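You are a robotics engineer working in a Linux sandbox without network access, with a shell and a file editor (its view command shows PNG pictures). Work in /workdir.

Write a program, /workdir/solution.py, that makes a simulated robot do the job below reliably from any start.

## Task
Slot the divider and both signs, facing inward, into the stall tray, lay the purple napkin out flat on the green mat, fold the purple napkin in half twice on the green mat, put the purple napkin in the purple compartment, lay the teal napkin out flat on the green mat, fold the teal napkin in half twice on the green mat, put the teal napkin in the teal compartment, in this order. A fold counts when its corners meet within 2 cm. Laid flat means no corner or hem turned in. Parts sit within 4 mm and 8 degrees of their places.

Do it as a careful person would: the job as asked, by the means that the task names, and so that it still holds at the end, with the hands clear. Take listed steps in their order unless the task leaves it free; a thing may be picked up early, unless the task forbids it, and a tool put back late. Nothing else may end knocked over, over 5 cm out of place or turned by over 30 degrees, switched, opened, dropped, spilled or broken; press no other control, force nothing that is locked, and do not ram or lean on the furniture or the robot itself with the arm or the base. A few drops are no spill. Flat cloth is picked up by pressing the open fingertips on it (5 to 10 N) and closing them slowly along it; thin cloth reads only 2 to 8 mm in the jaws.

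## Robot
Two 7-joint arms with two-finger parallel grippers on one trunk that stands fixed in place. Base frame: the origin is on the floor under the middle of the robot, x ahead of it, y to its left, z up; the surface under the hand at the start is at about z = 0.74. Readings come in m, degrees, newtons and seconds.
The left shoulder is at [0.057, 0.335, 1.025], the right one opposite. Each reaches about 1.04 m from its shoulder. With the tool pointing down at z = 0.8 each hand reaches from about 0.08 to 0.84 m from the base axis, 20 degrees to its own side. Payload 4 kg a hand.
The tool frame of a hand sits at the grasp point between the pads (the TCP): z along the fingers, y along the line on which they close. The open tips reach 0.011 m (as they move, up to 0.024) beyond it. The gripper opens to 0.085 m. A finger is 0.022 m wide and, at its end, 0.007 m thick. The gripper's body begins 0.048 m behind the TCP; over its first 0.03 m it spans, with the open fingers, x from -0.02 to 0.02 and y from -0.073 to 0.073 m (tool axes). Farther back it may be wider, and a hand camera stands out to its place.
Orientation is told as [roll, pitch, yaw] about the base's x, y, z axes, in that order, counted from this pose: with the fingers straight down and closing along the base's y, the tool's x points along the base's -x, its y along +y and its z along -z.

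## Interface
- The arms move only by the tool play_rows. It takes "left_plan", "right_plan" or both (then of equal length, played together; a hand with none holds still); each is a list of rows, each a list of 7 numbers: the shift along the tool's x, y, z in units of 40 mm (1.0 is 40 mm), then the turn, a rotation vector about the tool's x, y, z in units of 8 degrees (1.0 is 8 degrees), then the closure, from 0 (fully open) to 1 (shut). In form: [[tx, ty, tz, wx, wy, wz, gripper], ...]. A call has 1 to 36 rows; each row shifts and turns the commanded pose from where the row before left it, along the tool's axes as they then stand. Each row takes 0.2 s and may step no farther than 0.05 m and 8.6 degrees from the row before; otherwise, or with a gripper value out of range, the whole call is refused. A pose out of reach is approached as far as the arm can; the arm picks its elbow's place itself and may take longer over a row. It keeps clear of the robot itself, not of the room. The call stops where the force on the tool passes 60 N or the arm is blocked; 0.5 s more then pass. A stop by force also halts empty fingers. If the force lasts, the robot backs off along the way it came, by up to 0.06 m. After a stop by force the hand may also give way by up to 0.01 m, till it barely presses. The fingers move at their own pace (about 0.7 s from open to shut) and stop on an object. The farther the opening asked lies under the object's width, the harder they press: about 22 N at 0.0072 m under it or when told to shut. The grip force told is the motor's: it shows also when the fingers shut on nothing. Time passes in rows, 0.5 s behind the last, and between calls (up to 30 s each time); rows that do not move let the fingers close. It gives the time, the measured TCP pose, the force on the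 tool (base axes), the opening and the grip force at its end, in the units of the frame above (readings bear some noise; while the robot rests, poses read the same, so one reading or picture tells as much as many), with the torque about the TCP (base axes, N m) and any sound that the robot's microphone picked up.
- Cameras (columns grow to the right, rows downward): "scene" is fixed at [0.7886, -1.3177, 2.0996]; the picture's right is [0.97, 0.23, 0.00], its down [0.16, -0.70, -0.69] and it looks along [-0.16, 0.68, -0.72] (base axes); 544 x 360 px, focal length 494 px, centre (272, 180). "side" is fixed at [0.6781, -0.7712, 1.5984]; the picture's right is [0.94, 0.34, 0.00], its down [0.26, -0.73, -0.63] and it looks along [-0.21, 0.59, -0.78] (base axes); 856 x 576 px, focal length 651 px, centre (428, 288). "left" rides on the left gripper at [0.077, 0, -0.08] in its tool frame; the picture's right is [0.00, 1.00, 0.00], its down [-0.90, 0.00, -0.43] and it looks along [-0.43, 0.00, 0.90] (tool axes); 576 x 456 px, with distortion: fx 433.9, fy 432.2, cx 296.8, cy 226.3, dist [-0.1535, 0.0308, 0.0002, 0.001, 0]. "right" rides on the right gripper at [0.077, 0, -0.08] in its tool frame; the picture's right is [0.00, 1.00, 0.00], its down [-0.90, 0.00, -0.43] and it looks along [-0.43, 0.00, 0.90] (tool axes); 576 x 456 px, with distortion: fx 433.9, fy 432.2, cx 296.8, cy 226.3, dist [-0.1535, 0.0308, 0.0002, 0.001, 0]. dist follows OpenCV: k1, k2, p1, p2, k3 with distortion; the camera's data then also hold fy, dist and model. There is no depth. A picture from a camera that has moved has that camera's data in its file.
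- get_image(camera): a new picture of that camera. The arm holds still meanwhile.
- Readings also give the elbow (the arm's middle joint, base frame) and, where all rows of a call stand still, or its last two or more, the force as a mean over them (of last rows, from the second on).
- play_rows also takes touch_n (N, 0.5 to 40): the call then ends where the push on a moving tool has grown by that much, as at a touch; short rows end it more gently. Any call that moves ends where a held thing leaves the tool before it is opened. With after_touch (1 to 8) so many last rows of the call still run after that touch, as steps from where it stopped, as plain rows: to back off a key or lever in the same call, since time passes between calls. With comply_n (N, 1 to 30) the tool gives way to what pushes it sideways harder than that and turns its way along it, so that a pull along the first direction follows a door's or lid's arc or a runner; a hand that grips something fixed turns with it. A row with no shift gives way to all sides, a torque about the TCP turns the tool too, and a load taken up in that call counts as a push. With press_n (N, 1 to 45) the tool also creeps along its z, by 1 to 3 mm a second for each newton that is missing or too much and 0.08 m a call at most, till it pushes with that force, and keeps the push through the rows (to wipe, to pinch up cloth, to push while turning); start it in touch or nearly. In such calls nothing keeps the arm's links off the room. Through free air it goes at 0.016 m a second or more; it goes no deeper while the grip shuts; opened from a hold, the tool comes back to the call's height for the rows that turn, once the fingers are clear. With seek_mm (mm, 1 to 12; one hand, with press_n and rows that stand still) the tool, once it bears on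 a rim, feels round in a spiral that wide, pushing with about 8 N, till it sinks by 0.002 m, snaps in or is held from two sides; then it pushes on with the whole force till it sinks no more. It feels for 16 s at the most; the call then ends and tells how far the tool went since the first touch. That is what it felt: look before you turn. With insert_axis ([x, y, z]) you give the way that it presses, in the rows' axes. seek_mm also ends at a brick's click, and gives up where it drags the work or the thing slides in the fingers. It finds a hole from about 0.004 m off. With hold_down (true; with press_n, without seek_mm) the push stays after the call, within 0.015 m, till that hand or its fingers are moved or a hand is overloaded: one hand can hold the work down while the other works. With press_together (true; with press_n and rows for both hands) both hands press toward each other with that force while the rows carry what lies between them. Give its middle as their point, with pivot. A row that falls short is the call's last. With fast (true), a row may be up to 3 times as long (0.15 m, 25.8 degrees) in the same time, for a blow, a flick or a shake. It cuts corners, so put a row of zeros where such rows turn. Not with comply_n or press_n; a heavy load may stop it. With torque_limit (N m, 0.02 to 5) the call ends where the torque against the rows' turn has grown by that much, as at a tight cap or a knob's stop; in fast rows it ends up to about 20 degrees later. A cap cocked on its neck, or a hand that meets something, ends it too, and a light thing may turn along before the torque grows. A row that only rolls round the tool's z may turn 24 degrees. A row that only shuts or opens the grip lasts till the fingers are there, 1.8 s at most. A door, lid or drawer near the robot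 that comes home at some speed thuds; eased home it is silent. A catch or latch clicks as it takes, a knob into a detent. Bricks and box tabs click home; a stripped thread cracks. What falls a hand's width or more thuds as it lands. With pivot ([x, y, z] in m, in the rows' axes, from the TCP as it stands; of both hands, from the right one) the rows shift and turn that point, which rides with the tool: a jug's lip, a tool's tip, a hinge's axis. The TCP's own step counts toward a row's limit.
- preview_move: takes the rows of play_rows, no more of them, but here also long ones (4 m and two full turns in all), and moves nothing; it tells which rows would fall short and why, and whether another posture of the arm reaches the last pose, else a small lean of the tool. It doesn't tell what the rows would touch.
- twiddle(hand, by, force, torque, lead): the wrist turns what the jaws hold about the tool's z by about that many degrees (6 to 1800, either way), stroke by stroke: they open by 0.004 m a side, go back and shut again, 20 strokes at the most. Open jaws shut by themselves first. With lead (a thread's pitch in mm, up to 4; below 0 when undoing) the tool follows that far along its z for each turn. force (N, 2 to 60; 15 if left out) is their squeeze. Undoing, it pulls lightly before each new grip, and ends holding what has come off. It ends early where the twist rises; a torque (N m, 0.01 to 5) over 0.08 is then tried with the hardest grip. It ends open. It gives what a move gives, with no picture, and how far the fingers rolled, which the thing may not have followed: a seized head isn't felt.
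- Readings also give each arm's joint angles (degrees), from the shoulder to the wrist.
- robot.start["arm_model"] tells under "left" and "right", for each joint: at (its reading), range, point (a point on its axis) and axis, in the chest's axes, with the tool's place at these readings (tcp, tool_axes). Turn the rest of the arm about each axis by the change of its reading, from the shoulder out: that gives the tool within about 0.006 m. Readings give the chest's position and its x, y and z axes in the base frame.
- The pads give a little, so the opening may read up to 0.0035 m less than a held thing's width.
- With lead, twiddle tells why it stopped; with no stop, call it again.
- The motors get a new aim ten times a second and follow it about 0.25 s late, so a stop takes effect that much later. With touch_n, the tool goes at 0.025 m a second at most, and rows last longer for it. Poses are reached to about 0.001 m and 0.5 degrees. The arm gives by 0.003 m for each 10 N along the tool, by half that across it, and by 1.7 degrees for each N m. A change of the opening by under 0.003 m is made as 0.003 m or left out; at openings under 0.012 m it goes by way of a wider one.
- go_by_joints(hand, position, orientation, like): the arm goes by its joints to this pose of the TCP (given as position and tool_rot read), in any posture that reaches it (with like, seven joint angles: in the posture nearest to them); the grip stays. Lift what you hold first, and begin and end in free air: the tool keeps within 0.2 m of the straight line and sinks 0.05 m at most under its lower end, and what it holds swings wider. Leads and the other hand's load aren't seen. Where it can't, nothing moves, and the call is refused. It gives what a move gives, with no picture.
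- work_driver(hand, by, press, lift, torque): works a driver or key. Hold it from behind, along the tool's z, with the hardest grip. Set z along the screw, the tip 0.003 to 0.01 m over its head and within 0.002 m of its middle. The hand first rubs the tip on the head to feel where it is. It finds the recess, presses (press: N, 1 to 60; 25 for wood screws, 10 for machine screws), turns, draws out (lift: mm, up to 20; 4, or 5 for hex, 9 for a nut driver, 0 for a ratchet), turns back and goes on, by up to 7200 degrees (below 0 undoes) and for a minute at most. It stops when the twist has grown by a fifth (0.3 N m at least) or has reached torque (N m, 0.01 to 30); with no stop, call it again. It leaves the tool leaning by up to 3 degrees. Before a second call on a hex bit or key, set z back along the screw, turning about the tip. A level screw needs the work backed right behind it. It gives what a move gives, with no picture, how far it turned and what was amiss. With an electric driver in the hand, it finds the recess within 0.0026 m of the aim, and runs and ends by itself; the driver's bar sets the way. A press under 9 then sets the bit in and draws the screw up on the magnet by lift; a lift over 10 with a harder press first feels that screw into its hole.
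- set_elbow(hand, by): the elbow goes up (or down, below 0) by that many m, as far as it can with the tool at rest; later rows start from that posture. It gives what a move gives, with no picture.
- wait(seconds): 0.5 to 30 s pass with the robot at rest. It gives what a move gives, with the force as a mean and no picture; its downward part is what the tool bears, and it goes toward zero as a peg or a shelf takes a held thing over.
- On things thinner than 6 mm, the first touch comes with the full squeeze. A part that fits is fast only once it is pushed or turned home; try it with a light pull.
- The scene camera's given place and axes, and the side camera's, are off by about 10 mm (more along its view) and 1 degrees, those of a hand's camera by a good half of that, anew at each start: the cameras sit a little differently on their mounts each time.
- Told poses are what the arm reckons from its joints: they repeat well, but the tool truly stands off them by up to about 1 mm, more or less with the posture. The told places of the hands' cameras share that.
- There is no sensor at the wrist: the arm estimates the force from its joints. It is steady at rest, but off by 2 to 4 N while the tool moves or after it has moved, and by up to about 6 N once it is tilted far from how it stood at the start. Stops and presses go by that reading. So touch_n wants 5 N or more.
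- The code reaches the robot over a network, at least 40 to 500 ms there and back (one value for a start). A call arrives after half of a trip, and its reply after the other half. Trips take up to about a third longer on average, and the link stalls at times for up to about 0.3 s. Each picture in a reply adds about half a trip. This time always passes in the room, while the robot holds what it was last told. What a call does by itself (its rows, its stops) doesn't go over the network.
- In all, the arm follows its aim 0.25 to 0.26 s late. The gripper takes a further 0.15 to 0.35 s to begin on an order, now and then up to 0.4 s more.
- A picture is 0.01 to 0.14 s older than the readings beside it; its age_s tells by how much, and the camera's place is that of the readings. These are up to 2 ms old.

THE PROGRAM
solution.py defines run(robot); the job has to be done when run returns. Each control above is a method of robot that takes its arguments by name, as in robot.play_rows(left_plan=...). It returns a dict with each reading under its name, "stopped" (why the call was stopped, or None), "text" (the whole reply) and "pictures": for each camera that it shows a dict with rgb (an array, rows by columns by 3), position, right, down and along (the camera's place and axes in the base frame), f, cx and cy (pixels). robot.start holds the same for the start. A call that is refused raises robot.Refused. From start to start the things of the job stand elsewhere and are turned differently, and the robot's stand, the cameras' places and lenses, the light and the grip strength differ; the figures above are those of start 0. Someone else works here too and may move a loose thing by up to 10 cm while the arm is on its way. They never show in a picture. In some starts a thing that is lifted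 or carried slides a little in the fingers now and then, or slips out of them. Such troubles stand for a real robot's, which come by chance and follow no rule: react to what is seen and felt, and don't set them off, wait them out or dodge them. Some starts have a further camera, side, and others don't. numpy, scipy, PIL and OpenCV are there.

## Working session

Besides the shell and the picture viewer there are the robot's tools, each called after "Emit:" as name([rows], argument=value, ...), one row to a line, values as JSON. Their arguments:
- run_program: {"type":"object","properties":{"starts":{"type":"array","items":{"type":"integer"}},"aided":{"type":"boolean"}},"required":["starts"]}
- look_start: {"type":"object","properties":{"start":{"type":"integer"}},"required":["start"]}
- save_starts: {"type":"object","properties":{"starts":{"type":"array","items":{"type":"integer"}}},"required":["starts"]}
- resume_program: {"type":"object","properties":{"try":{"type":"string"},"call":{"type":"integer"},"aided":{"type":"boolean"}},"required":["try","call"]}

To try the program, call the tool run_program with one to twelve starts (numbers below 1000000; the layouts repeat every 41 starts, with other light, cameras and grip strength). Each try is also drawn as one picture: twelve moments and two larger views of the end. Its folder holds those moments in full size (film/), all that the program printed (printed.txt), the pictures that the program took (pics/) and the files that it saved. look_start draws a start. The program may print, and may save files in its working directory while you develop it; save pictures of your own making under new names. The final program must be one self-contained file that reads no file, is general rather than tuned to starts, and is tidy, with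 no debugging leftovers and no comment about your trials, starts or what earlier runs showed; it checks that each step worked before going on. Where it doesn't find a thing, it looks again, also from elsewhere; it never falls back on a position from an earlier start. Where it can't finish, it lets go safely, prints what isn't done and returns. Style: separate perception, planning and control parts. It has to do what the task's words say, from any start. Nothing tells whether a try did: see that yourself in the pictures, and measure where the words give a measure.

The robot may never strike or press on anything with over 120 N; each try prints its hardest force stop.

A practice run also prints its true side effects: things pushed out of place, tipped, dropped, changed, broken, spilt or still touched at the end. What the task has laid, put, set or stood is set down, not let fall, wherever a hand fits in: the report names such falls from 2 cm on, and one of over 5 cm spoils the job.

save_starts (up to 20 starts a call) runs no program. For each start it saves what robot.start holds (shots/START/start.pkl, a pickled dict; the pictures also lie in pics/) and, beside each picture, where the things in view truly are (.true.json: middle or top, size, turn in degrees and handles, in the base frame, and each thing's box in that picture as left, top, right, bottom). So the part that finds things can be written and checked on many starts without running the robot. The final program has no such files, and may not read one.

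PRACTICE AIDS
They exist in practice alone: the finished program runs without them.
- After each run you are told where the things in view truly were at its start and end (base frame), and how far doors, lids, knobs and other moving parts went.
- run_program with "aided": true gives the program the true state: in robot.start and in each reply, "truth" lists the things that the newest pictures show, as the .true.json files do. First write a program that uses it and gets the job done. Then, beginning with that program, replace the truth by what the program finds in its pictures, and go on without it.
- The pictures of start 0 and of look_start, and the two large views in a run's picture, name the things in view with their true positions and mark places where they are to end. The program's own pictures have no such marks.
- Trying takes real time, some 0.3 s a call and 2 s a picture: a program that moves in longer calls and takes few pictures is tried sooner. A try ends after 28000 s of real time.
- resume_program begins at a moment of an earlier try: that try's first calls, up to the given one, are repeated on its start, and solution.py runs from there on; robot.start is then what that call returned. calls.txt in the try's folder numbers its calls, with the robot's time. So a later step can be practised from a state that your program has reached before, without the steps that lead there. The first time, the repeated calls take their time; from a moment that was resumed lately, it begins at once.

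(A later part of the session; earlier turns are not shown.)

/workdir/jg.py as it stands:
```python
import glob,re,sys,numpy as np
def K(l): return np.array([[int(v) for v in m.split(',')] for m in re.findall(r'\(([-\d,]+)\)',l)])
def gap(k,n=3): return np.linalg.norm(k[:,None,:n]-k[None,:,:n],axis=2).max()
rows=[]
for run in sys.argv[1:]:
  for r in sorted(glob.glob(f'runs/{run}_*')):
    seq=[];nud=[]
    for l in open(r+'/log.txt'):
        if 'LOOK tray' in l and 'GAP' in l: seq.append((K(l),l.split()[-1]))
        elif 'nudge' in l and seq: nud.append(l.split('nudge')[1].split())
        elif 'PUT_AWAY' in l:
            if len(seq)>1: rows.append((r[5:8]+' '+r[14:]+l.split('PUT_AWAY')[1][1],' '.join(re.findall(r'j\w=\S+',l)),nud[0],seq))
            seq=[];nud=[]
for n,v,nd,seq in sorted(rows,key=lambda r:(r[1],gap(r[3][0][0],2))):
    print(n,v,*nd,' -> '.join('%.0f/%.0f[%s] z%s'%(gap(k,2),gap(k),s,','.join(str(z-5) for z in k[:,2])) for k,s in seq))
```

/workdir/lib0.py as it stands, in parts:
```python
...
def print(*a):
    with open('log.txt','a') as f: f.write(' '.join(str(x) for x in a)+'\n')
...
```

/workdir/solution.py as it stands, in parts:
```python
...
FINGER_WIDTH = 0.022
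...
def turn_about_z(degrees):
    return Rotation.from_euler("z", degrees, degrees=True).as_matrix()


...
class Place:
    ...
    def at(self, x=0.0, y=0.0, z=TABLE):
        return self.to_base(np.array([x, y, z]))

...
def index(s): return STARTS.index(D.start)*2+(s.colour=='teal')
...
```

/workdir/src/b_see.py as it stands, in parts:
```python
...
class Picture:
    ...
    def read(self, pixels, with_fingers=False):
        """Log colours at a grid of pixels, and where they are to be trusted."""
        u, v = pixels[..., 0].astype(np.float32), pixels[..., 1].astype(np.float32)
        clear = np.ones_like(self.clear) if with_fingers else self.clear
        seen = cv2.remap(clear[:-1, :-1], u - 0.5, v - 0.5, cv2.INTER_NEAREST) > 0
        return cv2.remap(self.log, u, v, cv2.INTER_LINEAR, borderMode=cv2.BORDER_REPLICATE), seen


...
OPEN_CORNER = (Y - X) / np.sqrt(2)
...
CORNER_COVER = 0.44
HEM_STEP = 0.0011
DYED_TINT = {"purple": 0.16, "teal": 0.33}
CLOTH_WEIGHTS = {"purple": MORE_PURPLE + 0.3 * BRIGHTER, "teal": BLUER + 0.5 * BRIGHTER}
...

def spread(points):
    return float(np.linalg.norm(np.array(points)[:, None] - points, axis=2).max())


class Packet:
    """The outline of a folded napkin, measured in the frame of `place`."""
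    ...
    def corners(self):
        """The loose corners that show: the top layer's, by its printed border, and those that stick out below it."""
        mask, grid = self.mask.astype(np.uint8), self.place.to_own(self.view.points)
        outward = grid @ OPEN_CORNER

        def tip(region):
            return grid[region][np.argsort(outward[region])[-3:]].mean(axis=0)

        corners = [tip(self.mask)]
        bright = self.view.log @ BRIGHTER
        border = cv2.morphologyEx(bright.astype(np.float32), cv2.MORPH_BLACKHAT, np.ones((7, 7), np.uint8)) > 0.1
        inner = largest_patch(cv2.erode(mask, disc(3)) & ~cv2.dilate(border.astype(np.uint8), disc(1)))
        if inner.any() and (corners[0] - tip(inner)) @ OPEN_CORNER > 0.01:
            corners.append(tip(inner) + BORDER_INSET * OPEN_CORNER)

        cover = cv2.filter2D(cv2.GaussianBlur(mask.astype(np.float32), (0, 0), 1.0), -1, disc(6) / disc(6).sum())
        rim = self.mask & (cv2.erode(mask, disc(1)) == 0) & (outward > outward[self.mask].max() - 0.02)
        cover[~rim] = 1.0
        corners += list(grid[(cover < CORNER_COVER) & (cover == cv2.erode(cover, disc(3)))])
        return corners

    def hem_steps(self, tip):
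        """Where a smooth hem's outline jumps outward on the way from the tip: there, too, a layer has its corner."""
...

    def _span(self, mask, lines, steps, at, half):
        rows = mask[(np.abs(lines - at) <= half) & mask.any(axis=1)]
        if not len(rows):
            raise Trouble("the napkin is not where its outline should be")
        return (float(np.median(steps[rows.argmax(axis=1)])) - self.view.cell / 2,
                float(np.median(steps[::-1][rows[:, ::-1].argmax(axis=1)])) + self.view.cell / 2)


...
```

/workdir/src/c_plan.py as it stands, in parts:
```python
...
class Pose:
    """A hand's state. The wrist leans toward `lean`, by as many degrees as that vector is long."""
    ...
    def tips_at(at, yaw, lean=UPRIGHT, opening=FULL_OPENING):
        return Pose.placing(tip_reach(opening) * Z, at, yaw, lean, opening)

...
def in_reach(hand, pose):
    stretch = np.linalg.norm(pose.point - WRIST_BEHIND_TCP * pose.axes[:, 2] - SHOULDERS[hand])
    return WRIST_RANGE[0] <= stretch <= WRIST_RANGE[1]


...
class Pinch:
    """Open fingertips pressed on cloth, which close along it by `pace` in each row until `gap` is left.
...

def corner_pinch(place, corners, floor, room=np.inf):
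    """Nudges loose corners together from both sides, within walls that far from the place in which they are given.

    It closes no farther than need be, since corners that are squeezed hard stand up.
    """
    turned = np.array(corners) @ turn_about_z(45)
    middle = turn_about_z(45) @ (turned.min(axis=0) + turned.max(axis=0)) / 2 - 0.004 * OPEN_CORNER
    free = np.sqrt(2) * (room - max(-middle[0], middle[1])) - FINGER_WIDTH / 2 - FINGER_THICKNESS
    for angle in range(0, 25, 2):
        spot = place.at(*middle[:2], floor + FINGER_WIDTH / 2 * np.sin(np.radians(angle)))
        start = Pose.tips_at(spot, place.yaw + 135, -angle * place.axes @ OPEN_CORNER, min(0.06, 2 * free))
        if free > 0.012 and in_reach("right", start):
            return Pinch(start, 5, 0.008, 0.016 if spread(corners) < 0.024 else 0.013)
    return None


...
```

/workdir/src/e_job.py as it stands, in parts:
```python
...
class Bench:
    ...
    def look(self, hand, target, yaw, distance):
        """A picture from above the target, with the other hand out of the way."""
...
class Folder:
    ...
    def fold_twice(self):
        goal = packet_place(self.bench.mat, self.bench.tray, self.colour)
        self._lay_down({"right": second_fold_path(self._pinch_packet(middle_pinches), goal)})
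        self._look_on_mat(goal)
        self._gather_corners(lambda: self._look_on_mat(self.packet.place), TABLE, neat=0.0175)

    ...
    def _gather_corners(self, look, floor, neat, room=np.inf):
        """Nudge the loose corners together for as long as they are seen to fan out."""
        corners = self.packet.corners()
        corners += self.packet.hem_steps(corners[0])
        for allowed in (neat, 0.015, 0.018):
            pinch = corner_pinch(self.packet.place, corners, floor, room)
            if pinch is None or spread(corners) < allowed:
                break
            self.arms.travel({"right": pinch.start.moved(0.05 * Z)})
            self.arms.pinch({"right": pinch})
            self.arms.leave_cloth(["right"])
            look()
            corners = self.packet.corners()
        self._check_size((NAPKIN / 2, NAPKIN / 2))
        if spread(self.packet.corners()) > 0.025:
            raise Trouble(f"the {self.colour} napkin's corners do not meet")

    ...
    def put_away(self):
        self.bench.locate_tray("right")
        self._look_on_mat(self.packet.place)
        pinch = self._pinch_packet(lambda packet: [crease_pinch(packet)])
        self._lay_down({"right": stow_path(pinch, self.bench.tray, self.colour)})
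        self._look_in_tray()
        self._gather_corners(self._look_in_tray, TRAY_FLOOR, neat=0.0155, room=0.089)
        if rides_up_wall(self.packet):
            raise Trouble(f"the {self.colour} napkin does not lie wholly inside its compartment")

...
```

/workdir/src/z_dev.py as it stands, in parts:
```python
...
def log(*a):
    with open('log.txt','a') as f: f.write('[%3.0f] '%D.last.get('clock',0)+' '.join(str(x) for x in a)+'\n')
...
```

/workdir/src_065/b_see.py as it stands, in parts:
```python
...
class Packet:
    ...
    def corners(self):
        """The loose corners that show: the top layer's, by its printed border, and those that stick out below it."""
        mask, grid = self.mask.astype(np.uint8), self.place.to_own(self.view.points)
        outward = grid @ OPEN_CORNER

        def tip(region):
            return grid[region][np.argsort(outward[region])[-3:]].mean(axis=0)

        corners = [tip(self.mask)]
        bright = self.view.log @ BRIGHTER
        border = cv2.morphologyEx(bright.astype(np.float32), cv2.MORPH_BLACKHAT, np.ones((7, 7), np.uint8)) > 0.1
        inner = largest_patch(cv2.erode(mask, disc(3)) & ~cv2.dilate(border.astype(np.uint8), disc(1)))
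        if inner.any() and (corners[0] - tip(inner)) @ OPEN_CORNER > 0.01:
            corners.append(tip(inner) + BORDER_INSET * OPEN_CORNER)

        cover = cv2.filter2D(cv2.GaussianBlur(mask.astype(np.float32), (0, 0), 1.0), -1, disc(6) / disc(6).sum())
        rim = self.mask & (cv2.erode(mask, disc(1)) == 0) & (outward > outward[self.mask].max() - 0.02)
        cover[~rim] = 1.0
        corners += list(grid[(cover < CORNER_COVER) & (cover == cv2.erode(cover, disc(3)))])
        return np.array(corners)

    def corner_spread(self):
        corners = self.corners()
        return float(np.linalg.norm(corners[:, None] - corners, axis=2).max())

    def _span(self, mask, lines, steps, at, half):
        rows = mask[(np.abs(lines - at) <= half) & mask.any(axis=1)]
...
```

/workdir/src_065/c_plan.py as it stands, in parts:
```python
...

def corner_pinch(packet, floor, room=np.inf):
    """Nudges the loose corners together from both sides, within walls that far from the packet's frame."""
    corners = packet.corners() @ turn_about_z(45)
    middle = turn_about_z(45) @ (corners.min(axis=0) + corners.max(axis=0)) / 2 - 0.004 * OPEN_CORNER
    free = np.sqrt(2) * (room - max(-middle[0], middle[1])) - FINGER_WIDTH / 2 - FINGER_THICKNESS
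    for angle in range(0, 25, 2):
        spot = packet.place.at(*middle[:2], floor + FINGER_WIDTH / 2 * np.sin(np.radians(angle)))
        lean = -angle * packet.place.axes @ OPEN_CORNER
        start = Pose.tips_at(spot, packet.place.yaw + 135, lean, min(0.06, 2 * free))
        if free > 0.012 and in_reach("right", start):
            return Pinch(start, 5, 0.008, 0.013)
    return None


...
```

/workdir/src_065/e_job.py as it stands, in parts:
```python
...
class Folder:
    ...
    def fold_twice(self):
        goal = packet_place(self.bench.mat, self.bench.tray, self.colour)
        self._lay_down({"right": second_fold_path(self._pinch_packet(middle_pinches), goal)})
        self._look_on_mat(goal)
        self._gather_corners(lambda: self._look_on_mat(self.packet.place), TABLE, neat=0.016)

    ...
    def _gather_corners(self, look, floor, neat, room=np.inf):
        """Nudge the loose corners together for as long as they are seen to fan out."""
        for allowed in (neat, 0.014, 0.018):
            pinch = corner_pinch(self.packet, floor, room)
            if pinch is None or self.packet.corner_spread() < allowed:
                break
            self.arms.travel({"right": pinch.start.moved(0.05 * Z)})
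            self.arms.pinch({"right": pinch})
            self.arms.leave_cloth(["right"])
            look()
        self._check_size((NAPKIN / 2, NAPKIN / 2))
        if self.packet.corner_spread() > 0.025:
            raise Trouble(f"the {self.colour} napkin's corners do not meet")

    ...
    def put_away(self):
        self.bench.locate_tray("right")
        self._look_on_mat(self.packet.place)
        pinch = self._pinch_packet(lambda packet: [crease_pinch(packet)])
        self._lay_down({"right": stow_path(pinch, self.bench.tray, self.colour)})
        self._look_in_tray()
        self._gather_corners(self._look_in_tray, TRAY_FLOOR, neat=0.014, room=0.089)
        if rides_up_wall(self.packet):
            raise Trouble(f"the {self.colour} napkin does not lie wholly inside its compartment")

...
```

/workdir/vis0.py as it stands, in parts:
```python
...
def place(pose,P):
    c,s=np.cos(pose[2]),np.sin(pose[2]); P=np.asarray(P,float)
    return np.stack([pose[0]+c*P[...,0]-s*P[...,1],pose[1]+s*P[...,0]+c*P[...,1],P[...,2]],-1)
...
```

```bash
cd /workdir && python jg.py 066 | cut -c1-170; grep -h "PRINT\|SHORT\|BAD\|Traceback" runs/066_*/log.txt | cut -c1-200
```

```text
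python3.13: can't open file '/workdir/jg.py': [Errno 2] No such file or directory
grep: runs/066_*/log.txt: No such file or directory
```

```bash
cd /workdir && ls -lat | head -80; echo; ls -la src src_* 2>&1 | head -60; echo; ls runs | sed 's/_.*//' | uniq | tr '\n' ' '; ls -la runs/066_start138 runs/065_start126 2>&1 | head -30
```

```text
total 572
drwxr-xr-x  12 agent agent   4096 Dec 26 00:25 .
drwxr-xr-x   2 agent agent   4096 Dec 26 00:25 src_065
drwxr-xr-x   2 agent agent   4096 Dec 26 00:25 src_061
drwxr-xr-x   2 agent agent   4096 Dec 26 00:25 v
drwxr-xr-x   2 agent agent   4096 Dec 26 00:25 src_038
drwxr-xr-x   2 agent agent   4096 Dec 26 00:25 src_043
drwxr-xr-x   2 agent agent   4096 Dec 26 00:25 src
drwxr-xr-x 467 agent agent  20480 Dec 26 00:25 runs
drwxr-xr-x  65 agent agent   4096 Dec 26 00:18 shots
drwxr-xr-x   2 agent agent   4096 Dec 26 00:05 pics
drwxr-xr-x  22 root  root    4096 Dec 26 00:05 ..
drwxr-xr-x   3 agent agent   4096 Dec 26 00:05 start0
-rw-r--r--   1 agent agent 108891 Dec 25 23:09 solution.py
-rw-r--r--   1 agent agent   1687 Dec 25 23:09 var.py
-rw-r--r--   1 agent agent   1987 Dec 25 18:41 dv.py
-rw-r--r--   1 agent agent   1655 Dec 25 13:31 t_ff4.py
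-rw-r--r--   1 agent agent    403 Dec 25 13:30 t_ff3.py
-rw-r--r--   1 agent agent   1070 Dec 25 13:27 t_ff2.py
-rw-r--r--   1 agent agent   1657 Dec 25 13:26 t_ff.py
-rw-r--r--   1 agent agent   1509 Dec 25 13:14 v36.py
-rw-r--r--   1 agent agent   1410 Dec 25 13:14 vc.py
-rw-r--r--   1 agent agent    801 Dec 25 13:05 t_s.py
-rw-r--r--   1 agent agent  64962 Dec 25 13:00 good_035.py
-rw-r--r--   1 agent agent    340 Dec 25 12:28 t_h.py
-rw-r--r--   1 agent agent   2507 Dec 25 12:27 t_pk.py
-rw-r--r--   1 agent agent    893 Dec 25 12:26 fk.py
-rw-r--r--   1 agent agent   1464 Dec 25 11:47 cl.py
-rw-r--r--   1 agent agent    367 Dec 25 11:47 v34.py
-rw-r--r--   1 agent agent    936 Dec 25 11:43 t_pk2.py
-rw-r--r--   1 agent agent   3597 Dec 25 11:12 v33.py
-rw-r--r--   1 agent agent   1291 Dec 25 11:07 stat1.py
-rw-r--r--   1 agent agent   3596 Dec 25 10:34 v32.py
-rw-r--r--   1 agent agent    792 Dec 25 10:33 zm.py
-rw-r--r--   1 agent agent   1346 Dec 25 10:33 dl2.py
-rw-r--r--   1 agent agent   1015 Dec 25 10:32 dl.py
-rw-r--r--   1 agent agent    870 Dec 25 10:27 st.py
-rw-r--r--   1 agent agent   5327 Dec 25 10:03 v31.py
-rw-r--r--   1 agent agent   3293 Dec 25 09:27 v30.py
-rw-r--r--   1 agent agent    450 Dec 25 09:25 sq.py
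-rw-r--r--   1 agent agent   2212 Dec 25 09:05 v29.py
-rw-r--r--   1 agent agent   2064 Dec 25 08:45 v28.py
-rw-r--r--   1 agent agent   1958 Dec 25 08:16 v27.py
-rw-r--r--   1 agent agent   1787 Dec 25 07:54 v26.py
-rw-r--r--   1 agent agent   1088 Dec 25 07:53 an1.py
-rw-r--r--   1 agent agent    458 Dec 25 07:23 cl.sh
-rw-r--r--   1 agent agent   1340 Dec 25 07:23 v25.py
-rw-r--r--   1 agent agent   1299 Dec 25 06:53 t_blk.py
-rw-r--r--   1 agent agent    832 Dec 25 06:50 t_cal.py
-rwxr-xr-x   1 agent agent    181 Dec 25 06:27 build.sh
-rw-r--r--   1 agent agent    887 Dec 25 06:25 t_face.py
-rw-r--r--   1 agent agent   1535 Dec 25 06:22 t_fit.py
-rw-r--r--   1 agent agent   1522 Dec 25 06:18 t_obj.py
-rw-r--r--   1 agent agent    918 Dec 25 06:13 t_draw.py
-rw-r--r--   1 agent agent   5313 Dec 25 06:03 ex18.py
-rw-r--r--   1 agent agent    652 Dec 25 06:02 r2.py
-rw-r--r--   1 agent agent   1209 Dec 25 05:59 meas1.py
-rw-r--r--   1 agent agent   3298 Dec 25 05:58 cal3.py
-rw-r--r--   1 agent agent   1037 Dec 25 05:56 cal2.py
-rw-r--r--   1 agent agent    838 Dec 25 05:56 cal1.py
-rw-r--r--   1 agent agent   6922 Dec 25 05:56 vis0.py
-rw-r--r--   1 agent agent   1259 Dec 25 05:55 colstat.py
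-rw-r--r--   1 agent agent   4940 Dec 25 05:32 ex17.py
-rw-r--r--   1 agent agent   5352 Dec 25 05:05 ex16.py
-rw-r--r--   1 agent agent  20959 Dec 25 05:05 lib0.py
-rw-r--r--   1 agent agent   1149 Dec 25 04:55 ex15.py
-rw-r--r--   1 agent agent   6454 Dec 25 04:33 ex14.py
-rw-r--r--   1 agent agent   3854 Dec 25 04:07 ex13.py
-rw-r--r--   1 agent agent   3509 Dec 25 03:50 ex12.py
-rwxr-xr-x   1 agent agent    201 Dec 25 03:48 last.sh
-rw-r--r--   1 agent agent   1565 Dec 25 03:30 ex11.py
-rw-r--r--   1 agent agent   2574 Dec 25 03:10 ex10.py
-rw-r--r--   1 agent agent   1490 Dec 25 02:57 ex9.py
-rw-r--r--   1 agent agent   1204 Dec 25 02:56 reach.py
-rw-r--r--   1 agent agent   1142 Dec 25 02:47 ex8.py
-rw-r--r--   1 agent agent   1256 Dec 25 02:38 ex7.py
-rw-r--r--   1 agent agent   1074 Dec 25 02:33 ex6.py
-rw-r--r--   1 agent agent   1960 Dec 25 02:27 ex5.py
-rwxr-xr-x   1 agent agent    162 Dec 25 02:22 show.sh

src:
total 124
drwxr-xr-x  2 agent agent  4096 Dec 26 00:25 .
drwxr-xr-x 12 agent agent  4096 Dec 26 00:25 ..
-rw-r--r--  1 agent agent  5128 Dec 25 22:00 a_head.py
-rw-r--r--  1 agent agent 34503 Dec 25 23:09 b_see.py
-rw-r--r--  1 agent agent 22938 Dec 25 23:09 c_plan.py
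-rw-r--r--  1 agent agent  9212 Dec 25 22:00 d_control.py
-rw-r--r--  1 agent agent 27614 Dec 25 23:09 e_job.py
-rw-r--r--  1 agent agent  7809 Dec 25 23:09 z_dev.py

src_038:
total 8
drwxr-xr-x  2 agent agent 4096 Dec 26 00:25 .
drwxr-xr-x 12 agent agent 4096 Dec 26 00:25 ..

src_043:
total 8
drwxr-xr-x  2 agent agent 4096 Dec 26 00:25 .
drwxr-xr-x 12 agent agent 4096 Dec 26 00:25 ..

src_061:
total 8
drwxr-xr-x  2 agent agent 4096 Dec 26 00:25 .
drwxr-xr-x 12 agent agent 4096 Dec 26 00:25 ..

src_065:
total 8
drwxr-xr-x  2 agent agent 4096 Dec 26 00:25 .
drwxr-xr-x 12 agent agent 4096 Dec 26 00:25 ..

004 005 006 007 008 009 010 011 012 013 014 015 016 017 018 019 020 021 022 023 024 025 026 027 028 029 030 031 032 033 034 035 036 037 038 039 040 041 042 043 044 045 047 048 049 050 051 052 053 054 055 056 057 058 059 060 061 062 063 064 065 066 runs/065_start126:
total 24
drwxr-xr-x   2 agent agent  4096 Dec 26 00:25 .
drwxr-xr-x 467 agent agent 20480 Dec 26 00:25 ..

runs/066_start138:
total 24
drwxr-xr-x   2 agent agent  4096 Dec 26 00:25 .
drwxr-xr-x 467 agent agent 20480 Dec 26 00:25 ..
```

```bash
cd /workdir && cat build.sh; ls *.py *.sh | tr '\n' ' '; echo; for r in $(ls runs | sed 's/_.*//' | uniq); do echo -n "$r:$(find runs/${r}_* -type f | wc -l) "; done; echo; df -h /workdir | tail -1
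mkdir -p src_066 && cp src/*.py src_066/ && cp src/*.py src_065/ && python - <<'E'
def sub(f,a,b):
    f='src_065/'+f; s=open(f).read(); assert s.count(a)==1,(f,a,s.count(a)); open(f,'w').write(s.replace(a,b))
s=open('src_065/b_see.py').read()
i=s.index('        return corners\n\n    def hem_steps'); j=s.index('    def _span(self, mask')
s=s[:i]+'''        return np.array(corners)

    def corner_spread(self):
        corners = self.corners()
        return float(np.linalg.norm(corners[:, None] - corners, axis=2).max())

'''+s[j:]
open('src_065/b_see.py','w').write(s)
sub('b_see.py','HEM_STEP = 0.0011\n','')
sub('b_see.py','''def spread(points):
    return float(np.linalg.norm(np.array(points)[:, None] - points, axis=2).max())


''','')
sub('c_plan.py','''def corner_pinch(place, corners, floor, room=np.inf):
    """Nudges loose corners together from both sides, within walls that far from the place in which they are given.

    It closes no farther than need be, since corners that are squeezed hard stand up.
    """
    turned = np.array(corners) @ turn_about_z(45)
    middle = turn_about_z(45) @ (turned.min(axis=0) + turned.max(axis=0)) / 2 - 0.004 * OPEN_CORNER
''','''def corner_pinch(packet, floor, room=np.inf):
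    """Nudges the loose corners together from both sides, within walls that far from the packet's frame."""
    corners = packet.corners() @ turn_about_z(45)
    middle = turn_about_z(45) @ (corners.min(axis=0) + corners.max(axis=0)) / 2 - 0.004 * OPEN_CORNER
''')
sub('c_plan.py','''        spot = place.at(*middle[:2], floor + FINGER_WIDTH / 2 * np.sin(np.radians(angle)))
        start = Pose.tips_at(spot, place.yaw + 135, -angle * place.axes @ OPEN_CORNER, min(0.06, 2 * free))
        if free > 0.012 and in_reach("right", start):
            return Pinch(start, 5, 0.008, 0.016 if spread(corners) < 0.024 else 0.013)
''','''        spot = packet.place.at(*middle[:2], floor + FINGER_WIDTH / 2 * np.sin(np.radians(angle)))
        lean = -angle * packet.place.axes @ OPEN_CORNER
        start = Pose.tips_at(spot, packet.place.yaw + 135, lean, min(0.06, 2 * free))
        if free > 0.012 and in_reach("right", start):
            return Pinch(start, 5, 0.008, 0.013)
''')
sub('e_job.py','''        corners = self.packet.corners()
        corners += self.packet.hem_steps(corners[0])
        for allowed in (neat, 0.015, 0.018):
            pinch = corner_pinch(self.packet.place, corners, floor, room)
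            if pinch is None or spread(corners) < allowed:
                break
''','''        for allowed in (neat, 0.014, 0.018):
            pinch = corner_pinch(self.packet, floor, room)
            if pinch is None or self.packet.corner_spread() < allowed:
                break
''')
sub('e_job.py','''            look()
            corners = self.packet.corners()
''','''            look()
''')
sub('e_job.py','if spread(self.packet.corners()) > 0.025:','if self.packet.corner_spread() > 0.025:')
sub('e_job.py','TABLE, neat=0.0175)','TABLE, neat=0.016)')
sub('e_job.py','neat=0.0155, room','neat=0.014, room')
E
cat src_065/[a-e]_*.py > cand_065.py; wc cand_065.py; cp cand_065.py solution.py
```

```text
cd /workdir; cat src/[a-e]_*.py > solution.py
[ "$1" = dev ] && cat src/z_dev.py ${2:-var.py} >> solution.py
python -m pyflakes solution.py 2>/dev/null; python -c "import solution"
an1.py build.sh cal1.py cal2.py cal3.py cl.py cl.sh colstat.py dl.py dl2.py dv.py ex1.py ex10.py ex11.py ex12.py ex13.py ex14.py ex15.py ex16.py ex17.py ex18.py ex2.py ex3.py ex4.py ex5.py ex6.py ex7.py ex8.py ex9.py fk.py good_035.py last.sh lib0.py meas1.py mont.py r2.py reach.py show.sh solution.py sq.py st.py stat1.py summ.py t_blk.py t_cal.py t_draw.py t_face.py t_ff.py t_ff2.py t_ff3.py t_ff4.py t_fit.py t_h.py t_obj.py t_pk.py t_pk2.py t_s.py v25.py v26.py v27.py v28.py v29.py v30.py v31.py v32.py v33.py v34.py v36.py var.py vc.py vis0.py zm.py 
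004:22 005:22 006:36 007:28 008:96 009:114 010:114 011:90 012:304 013:162 014:20 015:30 016:418 017:556 018:32 019:168 020:550 021:672 022:870 023:271 024:1306 025:1146 026:1288 027:1124 028:812 029:1002 030:1204 031:1220 032:1178 033:1122 034:1268 035:48 036:1096 037:4 038:0 039:0 040:0 041:0 042:0 043:1 044:0 045:0 047:0 048:0 049:0 050:0 051:0 052:0 053:0 054:0 055:0 056:0 057:0 058:0 059:0 060:0 061:0 062:0 063:0 064:0 065:0 066:0 
/dev/vda        252G   12G   70G  14% /
 2083 11227 98058 cand_065.py
```

```bash
cd /workdir
cat > gaps.py <<'E'
import sys,re,numpy as np
for l in sys.stdin:
    if not l.strip(): continue
    n=l.split()[0]; v=np.array([float(x) for x in re.findall(r'-?[\d.]+',l)[1:]]).reshape(-1,4,3)
    print(n,[int(round(1000*np.linalg.norm(k[:,None]-k,axis=2).max())) for k in v],'rise',[int(round(1000*np.ptp(k[:,2]))) for k in v])
E
python gaps.py <<'E'
137 [[0.274, -0.217, 0.749], [0.282, -0.217, 0.747], [0.28, -0.21, 0.751], [0.277, -0.218, 0.748]] [[0.46, -0.227, 0.755], [0.471, -0.225, 0.745], [0.47, -0.218, 0.748], [0.465, -0.225, 0.746]]
138 [[0.278, 0.032, 0.741], [0.312, 0.052, 0.74], [0.326, 0.076, 0.755], [0.34, 0.088, 0.74]]
139 [[0.333, -0.313, 0.75], [0.333, -0.321, 0.745], [0.328, -0.316, 0.749], [0.337, -0.316, 0.745]] [[0.521, -0.323, 0.752], [0.528, -0.323, 0.748], [0.522, -0.321, 0.745], [0.52, -0.322, 0.748]]
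140 [[0.274, -0.324, 0.752], [0.28, -0.318, 0.745], [0.282, -0.31, 0.754], [0.286, -0.316, 0.755]] [[0.466, -0.321, 0.756], [0.469, -0.323, 0.745], [0.464, -0.318, 0.75], [0.475, -0.318, 0.746]]
141 [[0.326, -0.073, 0.747], [0.327, -0.073, 0.745], [0.328, -0.066, 0.745], [0.326, -0.076, 0.746]] [[0.514, -0.074, 0.749], [0.517, -0.075, 0.745], [0.508, -0.073, 0.748], [0.518, -0.073, 0.749]]
142 [[0.333, -0.27, 0.751], [0.342, -0.271, 0.746], [0.333, -0.269, 0.751], [0.343, -0.268, 0.745]] [[0.515, -0.275, 0.751], [0.52, -0.276, 0.745], [0.518, -0.267, 0.748], [0.522, -0.274, 0.749]]
143 [[0.317, -0.277, 0.747], [0.315, -0.278, 0.745], [0.315, -0.271, 0.746], [0.321, -0.273, 0.746]] [[0.515, -0.269, 0.751], [0.527, -0.274, 0.745], [0.517, -0.265, 0.752], [0.526, -0.266, 0.747]]
144 [[0.333, -0.267, 0.758], [0.331, -0.277, 0.745], [0.33, -0.264, 0.746], [0.34, -0.265, 0.745]] [[0.53, -0.267, 0.757], [0.524, -0.277, 0.75], [0.517, -0.269, 0.756], [0.523, -0.272, 0.756]]
145 [[0.335, -0.363, 0.747], [0.329, -0.371, 0.745], [0.323, -0.366, 0.745], [0.339, -0.363, 0.747]] [[0.516, -0.37, 0.755], [0.513, -0.377, 0.745], [0.516, -0.366, 0.748], [0.52, -0.371, 0.752]]
146 [[0.277, -0.274, 0.745], [0.283, -0.273, 0.745], [0.281, -0.27, 0.747], [0.285, -0.268, 0.745]] [[0.464, -0.272, 0.756], [0.47, -0.274, 0.745], [0.464, -0.271, 0.756], [0.475, -0.266, 0.749]]
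147 [[0.269, -0.322, 0.757], [0.279, -0.32, 0.745], [0.272, -0.314, 0.752], [0.271, -0.324, 0.749]] [[0.468, -0.32, 0.746], [0.461, -0.324, 0.745], [0.46, -0.32, 0.746], [0.472, -0.319, 0.746]]
148 [[0.265, -0.328, 0.746], [0.273, -0.329, 0.745], [0.271, -0.319, 0.747], [0.274, -0.321, 0.748]] [[0.474, -0.318, 0.748], [0.476, -0.32, 0.745], [0.474, -0.313, 0.752], [0.474, -0.324, 0.745]]
E
cat var.py | tail -12; sed -n 1,60p src/d_control.py
```

```text
137 [9, 15] rise [4, 10]
138 [84] rise [15]
139 [10, 8] rise [5, 7]
140 [16, 14] rise [10, 11]
141 [10, 10] rise [2, 4]
142 [12, 10] rise [6, 6]
143 [8, 15] rise [2, 7]
144 [17, 14] rise [13, 7]
145 [16, 13] rise [2, 10]
146 [10, 14] rise [2, 11]
147 [16, 12] rise [12, 1]
148 [12, 13] rise [3, 7]
    st=a._in_steps({h:[a.pose(h).raised_to(top),end.raised_to(top),end]},0.04); ps=[p[0] for p in st]
    k=int(round(share*(len(ps)-1))); ps=[p.opened(0.012 if i>=k-2 else 0.0) for i,p in enumerate(ps)]
    a.go(h,*ps); a.stay([h],2,opening=0.0); log('  DROP',grip.part.name,'%.2f'%share)
HELP=False
def variant(robot):
    f=Fitter.fit
    def fit(s,p):
        D.tag=p.name; f(s,p)
    Fitter.fit=fit
    g=Folder._gather_corners
    def gather(s,look,floor,neat,room=np.inf): g(s,look,floor,neat if floor==TABLE else 0.011,room)
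    Folder._gather_corners=gather

# ======================================================================================
# Control
# ======================================================================================

ROWS_PER_CALL = 36
SHIFT_UNIT = 0.04
TURN_UNIT = 8.0
BUMP_FORCE = 25.0
EMPTY_WIDTH = 0.0008
APPROACH = (0.03, 0.018, 0.008, 0.004)
LEAST_YAW = {"left": -30.0, "right": 30.0}


class FellShort(Trouble):
    """A hand has stopped short of its aim without running into anything."""


class Arms:
    """Moves the hands through poses and keeps the latest readings."""

    def __init__(self, robot):
        self.robot, self.readings = robot, robot.start
        self.openings = {hand: min(self.width(hand), FULL_OPENING) for hand in HANDS}

    def pose(self, hand):
        axes = Rotation.from_euler("xyz", self.readings[f"{hand}_tool_rot"], degrees=True).as_matrix() @ FINGERS_DOWN
        pose = Pose.from_axes(np.array(self.readings[f"{hand}_position"]), axes, self.openings[hand])
        return replace(pose, yaw=(pose.yaw - LEAST_YAW[hand]) % 360 + LEAST_YAW[hand])

    def width(self, hand):
        return self.readings[f"{hand}_grip_width"]

    def force(self, hand):
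        return float(np.linalg.norm(self.readings[f"{hand}_wrist_force"]))

    def holds(self, hand):
        return self.openings[hand] == 0.0 and self.width(hand) > EMPTY_WIDTH

    def has_elbow_up(self, hand, pose):
        return np.abs(np.array(self.readings[f"{hand}_joint angles"]) - elbow_up_posture(hand, pose)).max() < 45

    def reset_posture(self, hand, pose):
        """Go to an upright pose by the joints, which unwinds an arm that has come round to the ends of them."""
        for _ in range(2):
            try:
                self.readings = self.robot.go_by_joints(
                    hand=hand, position=pose.point.tolist(), orientation=[0.0, 0.0, (pose.yaw + 180) % 360 - 180],
                    like=elbow_up_posture(hand, pose))
            except self.robot.Refused:
                self.travel({hand: pose})
            if self.has_elbow_up(hand, pose):
                return

    def move(self, paths, step=0.04, **options):
        """Take hands through their lists of poses, in step with each other. Tells whether a touch ended it."""
        hands = list(paths)
        steps = self._in_steps(paths, step)
        for _ in range(len(steps) // ROWS_PER_CALL + 4):
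            self._play(hands, steps[:ROWS_PER_CALL], options)
```

```bash
cd /workdir && cat > solution.py <<'E'
import cv2
def run(robot):
    s=robot.start
    print({k:s[k] for k in s if k in('clock','right_position','right_tool_rot','right_grip_width')})
    for c in ('right','scene'):
        o=robot.get_image(camera=c); cv2.imwrite('seen_'+c+'.png',o['pictures'][c]['rgb'][...,::-1])
        print([(t['own_corners'],t['top_z']) for t in o.get('truth',[]) if t['name']=='purple napkin'])
E
```

```text
(no output)
```

Emit:
resume_program(try="066_start138", call=181, aided=true)

```text
start 138: the program ran to its end; ended at 391 s after 2 calls; force stops 0; side effects: none; picture: runs/067_start138/film.png
truly, at the start (base frame, m): plywood divider middle [0.663, -0.05, 0.767], turned -104.0 degrees; stall sign middle [0.631, 0.007, 0.776], turned -104.0 degrees; stall sign middle [0.609, -0.087, 0.776], turned -104.0 degrees; purple napkin middle [0.37, 0.34, 0.74], its own corners [[0.23, 0.48, 0.74], [0.23, 0.2, 0.74], [0.51, 0.2, 0.74], [0.51, 0.48, 0.74]], 100% lying open; green mat top [0.4, 0.015, 0.74], turned -90.0 degrees; purple compartment top [0.331, -0.32, 0.745], turned -90.0 degrees; teal napkin middle [0.67, 0.34, 0.74], its own corners [[0.53, 0.48, 0.74], [0.53, 0.2, 0.74], [0.81, 0.2, 0.74], [0.81, 0.48, 0.74]], 100% lying open; teal compartment top [0.522, -0.32, 0.745], turned -90.0 degrees; sign block middle [0.641, -0.045, 0.75], turned -104.0 degrees; stall tray middle [0.435, -0.32, 0.757], turned -90.0 degrees
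truly, at the end (base frame, m): plywood divider middle [0.426, -0.32, 0.767], turned -90.0 degrees; stall sign middle [0.629, -0.272, 0.79], turned -90.0 degrees; stall sign middle [0.629, -0.368, 0.79], turned -90.0 degrees; purple napkin middle [0.383, 0.009, 0.752], its own corners [[0.297, 0.039, 0.741], [0.305, 0.046, 0.74], [0.366, 0.099, 0.741], [0.396, 0.104, 0.74]], 29% lying open; green mat top [0.4, 0.015, 0.74], turned -90.0 degrees; purple compartment top [0.33, -0.32, 0.745], turned -90.0 degrees; teal napkin middle [0.67, 0.34, 0.74], its own corners [[0.53, 0.48, 0.74], [0.53, 0.2, 0.74], [0.81, 0.2, 0.74], [0.81, 0.48, 0.74]], 100% lying open; teal compartment top [0.521, -0.32, 0.745], turned -90.0 degrees; sign block middle [0.639, -0.045, 0.75], turned -103.0 degrees; stall tray middle [0.435, -0.32, 0.757], turned -90.0 degrees
{'clock': 389.8, 'right_position': [0.3985, 0.0063, 0.9528], 'right_tool_rot': [0.1, -0.4, -179.9], 'right_grip_width': 0.0849}
[([[0.297, 0.039, 0.741], [0.305, 0.046, 0.74], [0.366, 0.099, 0.741], [0.396, 0.104, 0.74]], 0.788)]
[([[0.297, 0.039, 0.741], [0.305, 0.046, 0.74], [0.366, 0.099, 0.741], [0.396, 0.104, 0.74]], 0.788)]
```

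```bash
cd /workdir && cp cand_065.py solution.py; ls -d runs/067* 2>/dev/null && ls runs/067*/ && cat runs/067*/printed.txt
```

```text
runs/067_start138
calls.txt
film
film.png
pics
printed.txt
seen_right.png
seen_scene.png
solution.py
{'clock': 389.8, 'right_position': [0.3985, 0.0063, 0.9528], 'right_tool_rot': [0.1, -0.4, -179.9], 'right_grip_width': 0.0849}
[([[0.297, 0.039, 0.741], [0.305, 0.046, 0.74], [0.366, 0.099, 0.741], [0.396, 0.104, 0.74]], 0.788)]
[([[0.297, 0.039, 0.741], [0.305, 0.046, 0.74], [0.366, 0.099, 0.741], [0.396, 0.104, 0.74]], 0.788)]
```

View /workdir/runs/067_start138/seen_right.png

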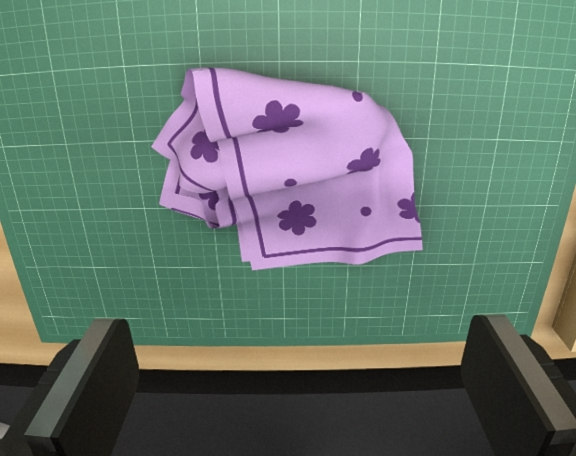

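```bash
cd /workdir && tail -62 runs/067_start138/calls.txt | cut -c1-140 | paste - - | column -t -s$'\t'; ls runs/067_start138/film runs/067_start138/pics | tr '\n' ' '
```

```text
runs/067_start138/film: 00_0s.png 01_28s.png 02_63s.png 03_81s.png 04_107s.png 05_129s.png 06_166s.png 07_198s.png 08_247s.png 09_294s.png 10_370s.png 11_391s.png  runs/067_start138/pics: 218_right.json 218_right.png 220_scene.json 220_scene.png bash: column: command not found
```

View /workdir/runs/067_start138/film.png

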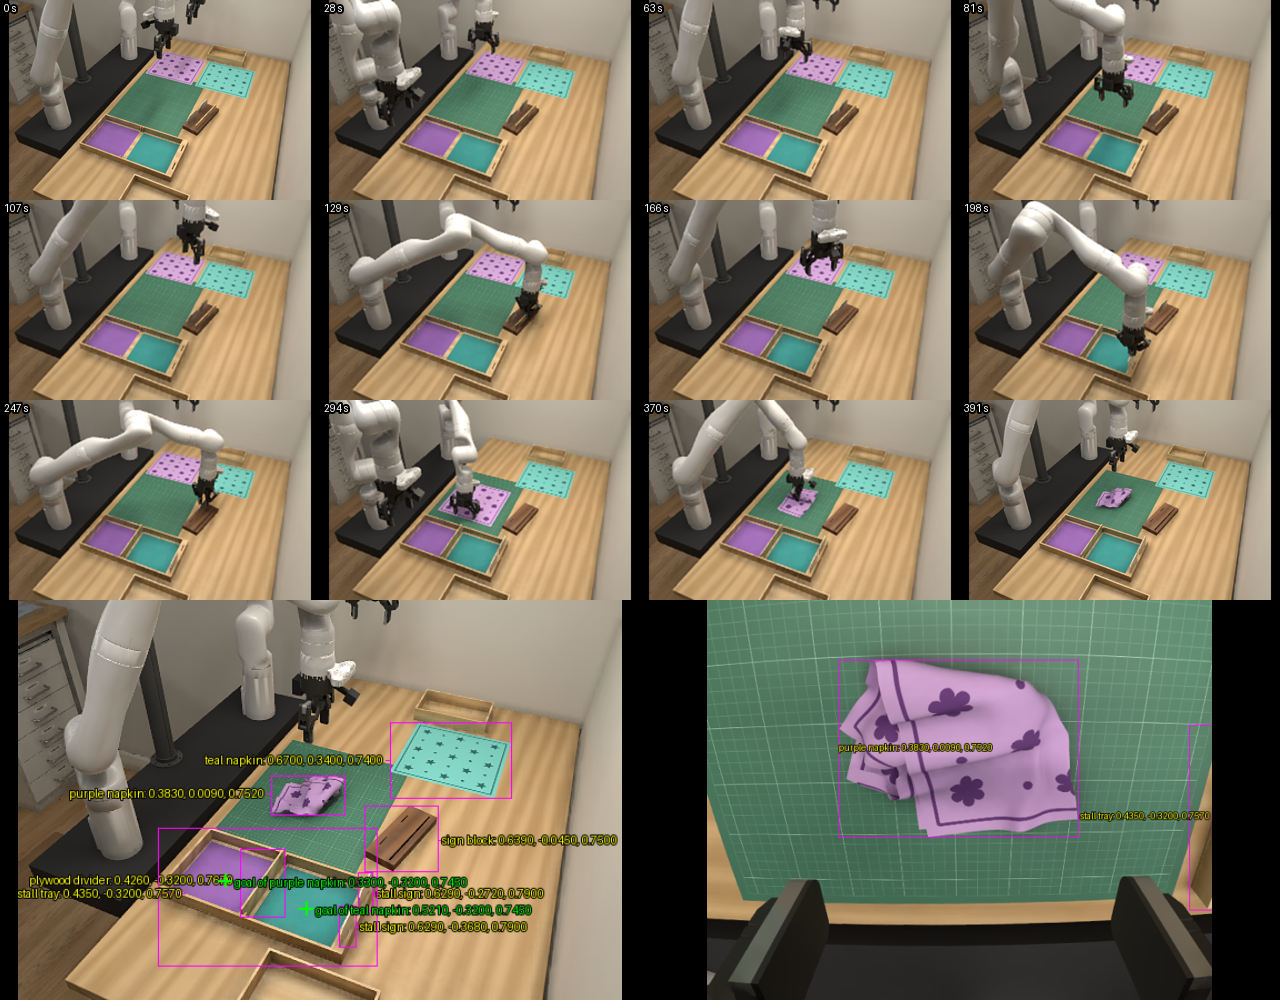

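```bash
cd /workdir && tail -32 runs/067_start138/calls.txt | cut -c1-140 | paste - - - -; for r in 034 033; do for d in runs/${r}_*; do grep -h "pinch\|LOOK mat\|FOLD_TWICE" $d/log.txt | cut -c1-150 | head -0; done; done; sed -n 1,40p runs/034_start1/log.txt 2>/dev/null | cut -c1-160; sed -n 60,196p src/d_control.py | sed -n '/def press_on_table/,/def pinch_up/p'
```

```text
152 308.1 s get_image	153 308.8 s get_image	154 310.7 s play_rows	155 312.6 s play_rows
156 319.7 s play_rows	157 321.0 s play_rows	158 323.8 s play_rows	159 326.8 s play_rows
160 333.0 s play_rows	161 334.9 s play_rows	162 337.1 s play_rows	163 340.4 s play_rows
164 344.1 s play_rows	165 344.6 s get_image	166 347.5 s play_rows	167 347.9 s get_image
168 349.8 s play_rows	169 351.7 s play_rows	170 354.7 s play_rows	171 357.0 s play_rows
172 358.7 s play_rows	173 360.6 s play_rows	174 370.3 s play_rows	175 371.6 s play_rows
176 374.1 s play_rows	177 377.1 s play_rows	178 383.1 s play_rows	179 385.0 s play_rows
180 387.4 s play_rows	181 389.8 s play_rows	182 390.2 s get_image	183 391.0 s get_image
[ 35] cal (array([ 5.7,  0.2, -8.9]), array([-0.4, -0.2,  0.2]), array([ 0. ,  0.6, -0. ]))
[ 60] cal (array([ 2.9, -1.5, -1.2]), array([ 0.2,  0.5, -0.1]), array([ 0.7,  1.1, -0.1]))
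[ 67]    fit_tray 027_ri [ 0.4  1.3 -0.1] 
[ 74]    fit_napkin 031_le [-0.   0.5  0.1] 
[ 74]    hem_stray 031_le 1.2
[ 92]    fit_napkin 039_le [-0.2  0.7  0. ] 
[ 92]    hem_stray 039_le 1.3
[ 92] LAY_OUT purple a f12 j2
[ 95]    mid -0.1
[ 99]    mid 1.0
[114]    pinch [0.0017, 0.002]
[137]   LOOK mat 057 (2,141,1) (2,-139,2) (0,-141,0) (-4,139,0) top 13 open 0.52 GAP 7 seen 8
[137] FOLD_ONCE purple a f12 j2
[146]    nudge 30 z1.7
[157]    pinch [0.002]
[175]   LOOK mat 073 (1,-2,2) (0,-1,0) (0,3,1) (0,0,1) top 18 open 0.25 GAP 6 seen 3
[175] FOLD_TWICE purple a f12 j2
[179]    fit_tray 075_ri [ 0.5  1.1 -0.1] 
[183]   LOOK mat 077 (1,-2,2) (0,-1,0) (0,3,1) (0,0,1) top 18 open 0.25 GAP 6 seen 3
[194]    pinch [0.002]
[210]   LOOK tray 088 (0,-4,7) (1,1,5) (-1,4,6) (0,-2,6) top 29 open 0.22 GAP 9 seen 1
[210] PUT_AWAY purple a f12 j2
[217]    fit_napkin 092_le [-0.   0.7  0. ] 
[217]    hem_stray 092_le 0.7
[236]    fit_napkin 100_le [0.5 0.7 0.1] 
[236]    hem_stray 100_le 0.9
[254]    fit_napkin 108_le [0.4 0.6 0. ] 
[254]    hem_stray 108_le 1.0
[254] LAY_OUT teal b f12 j2
[257]    mid 0.4
[262]    mid 1.4
[276]    pinch [0.0017, 0.002]
[300]   LOOK mat 126 (3,140,1) (0,-139,1) (-1,-140,0) (0,139,0) top 10 open 0.50 GAP 3 seen 5
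[300] FOLD_ONCE teal b f12 j2
[309]    nudge 30 z1.8
[325]    pinch [0.0025]
[342]   LOOK mat 142 (-1,-4,2) (1,0,0) (1,6,1) (-2,-2,1) top 18 open 0.24 GAP 10 seen 12
[355]    nudge 60 z0.2
[361]   LOOK mat 150 (-3,-3,6) (3,0,0) (0,4,1) (0,0,2) top 19 open 0.23 GAP 9 seen 9
[374]    nudge 60 z0.3
    def press_on_table(self, poses, force, heights=APPROACH):
        """By way of these heights, set the fingertips down at the poses and press."""
        self.move({hand: [pose.moved(height * Z) for height in heights] for hand, pose in poses.items()})
        self.stay(poses, 5, press_n=force)

    def pinch(self, pinches, heights=APPROACH):
        """Press the fingertips on cloth and close them along it."""
        force = max(pinch.force for pinch in pinches.values())
        self.press_on_table({hand: pinch.start for hand, pinch in pinches.items()}, force, heights)
        self.move({hand: pinch.closing(self.pose(hand)) for hand, pinch in pinches.items()}, press_n=force)

    def pinch_up(self, pinches):
```

View /workdir/runs/067_start138/film/10_370s.png

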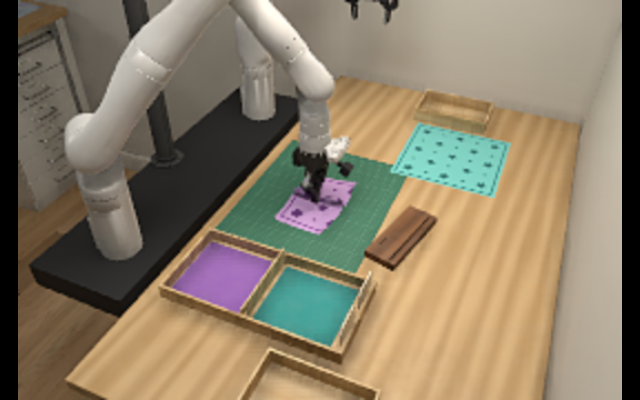

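```bash
cd /workdir && python - <<'E'
import glob,re,collections
T=collections.defaultdict(list)
for r in('024','025','026','027','033','034'):
    for d in sorted(glob.glob(f'runs/{r}_*')):
        try: Ls=open(d+'/log.txt').read().split('\n')
        except OSError: continue
        st=0;w=None
        for l in Ls:
            if 'FOLD_ONCE' in l: st=1;w=None
            elif st and re.search(r'pinch \[[\d.]+\]',l): w=float(re.search(r'\[([\d.]+)\]$',l.strip()).group(1))
            elif st and 'LOOK mat' in l and 'GAP' in l:
                if w: T[round(w*1e4)].append(int(re.search(r'GAP (\d+)',l).group(1)))
                st=0
for w in sorted(T): print(w,sorted(T[w]))
E
```

```text
19 [7, 11, 14, 16, 17]
20 [5, 6, 8, 10, 11, 12, 13, 14, 15, 17, 22]
21 [14]
23 [10]
24 [12]
25 [9, 9, 10, 17, 20]
```

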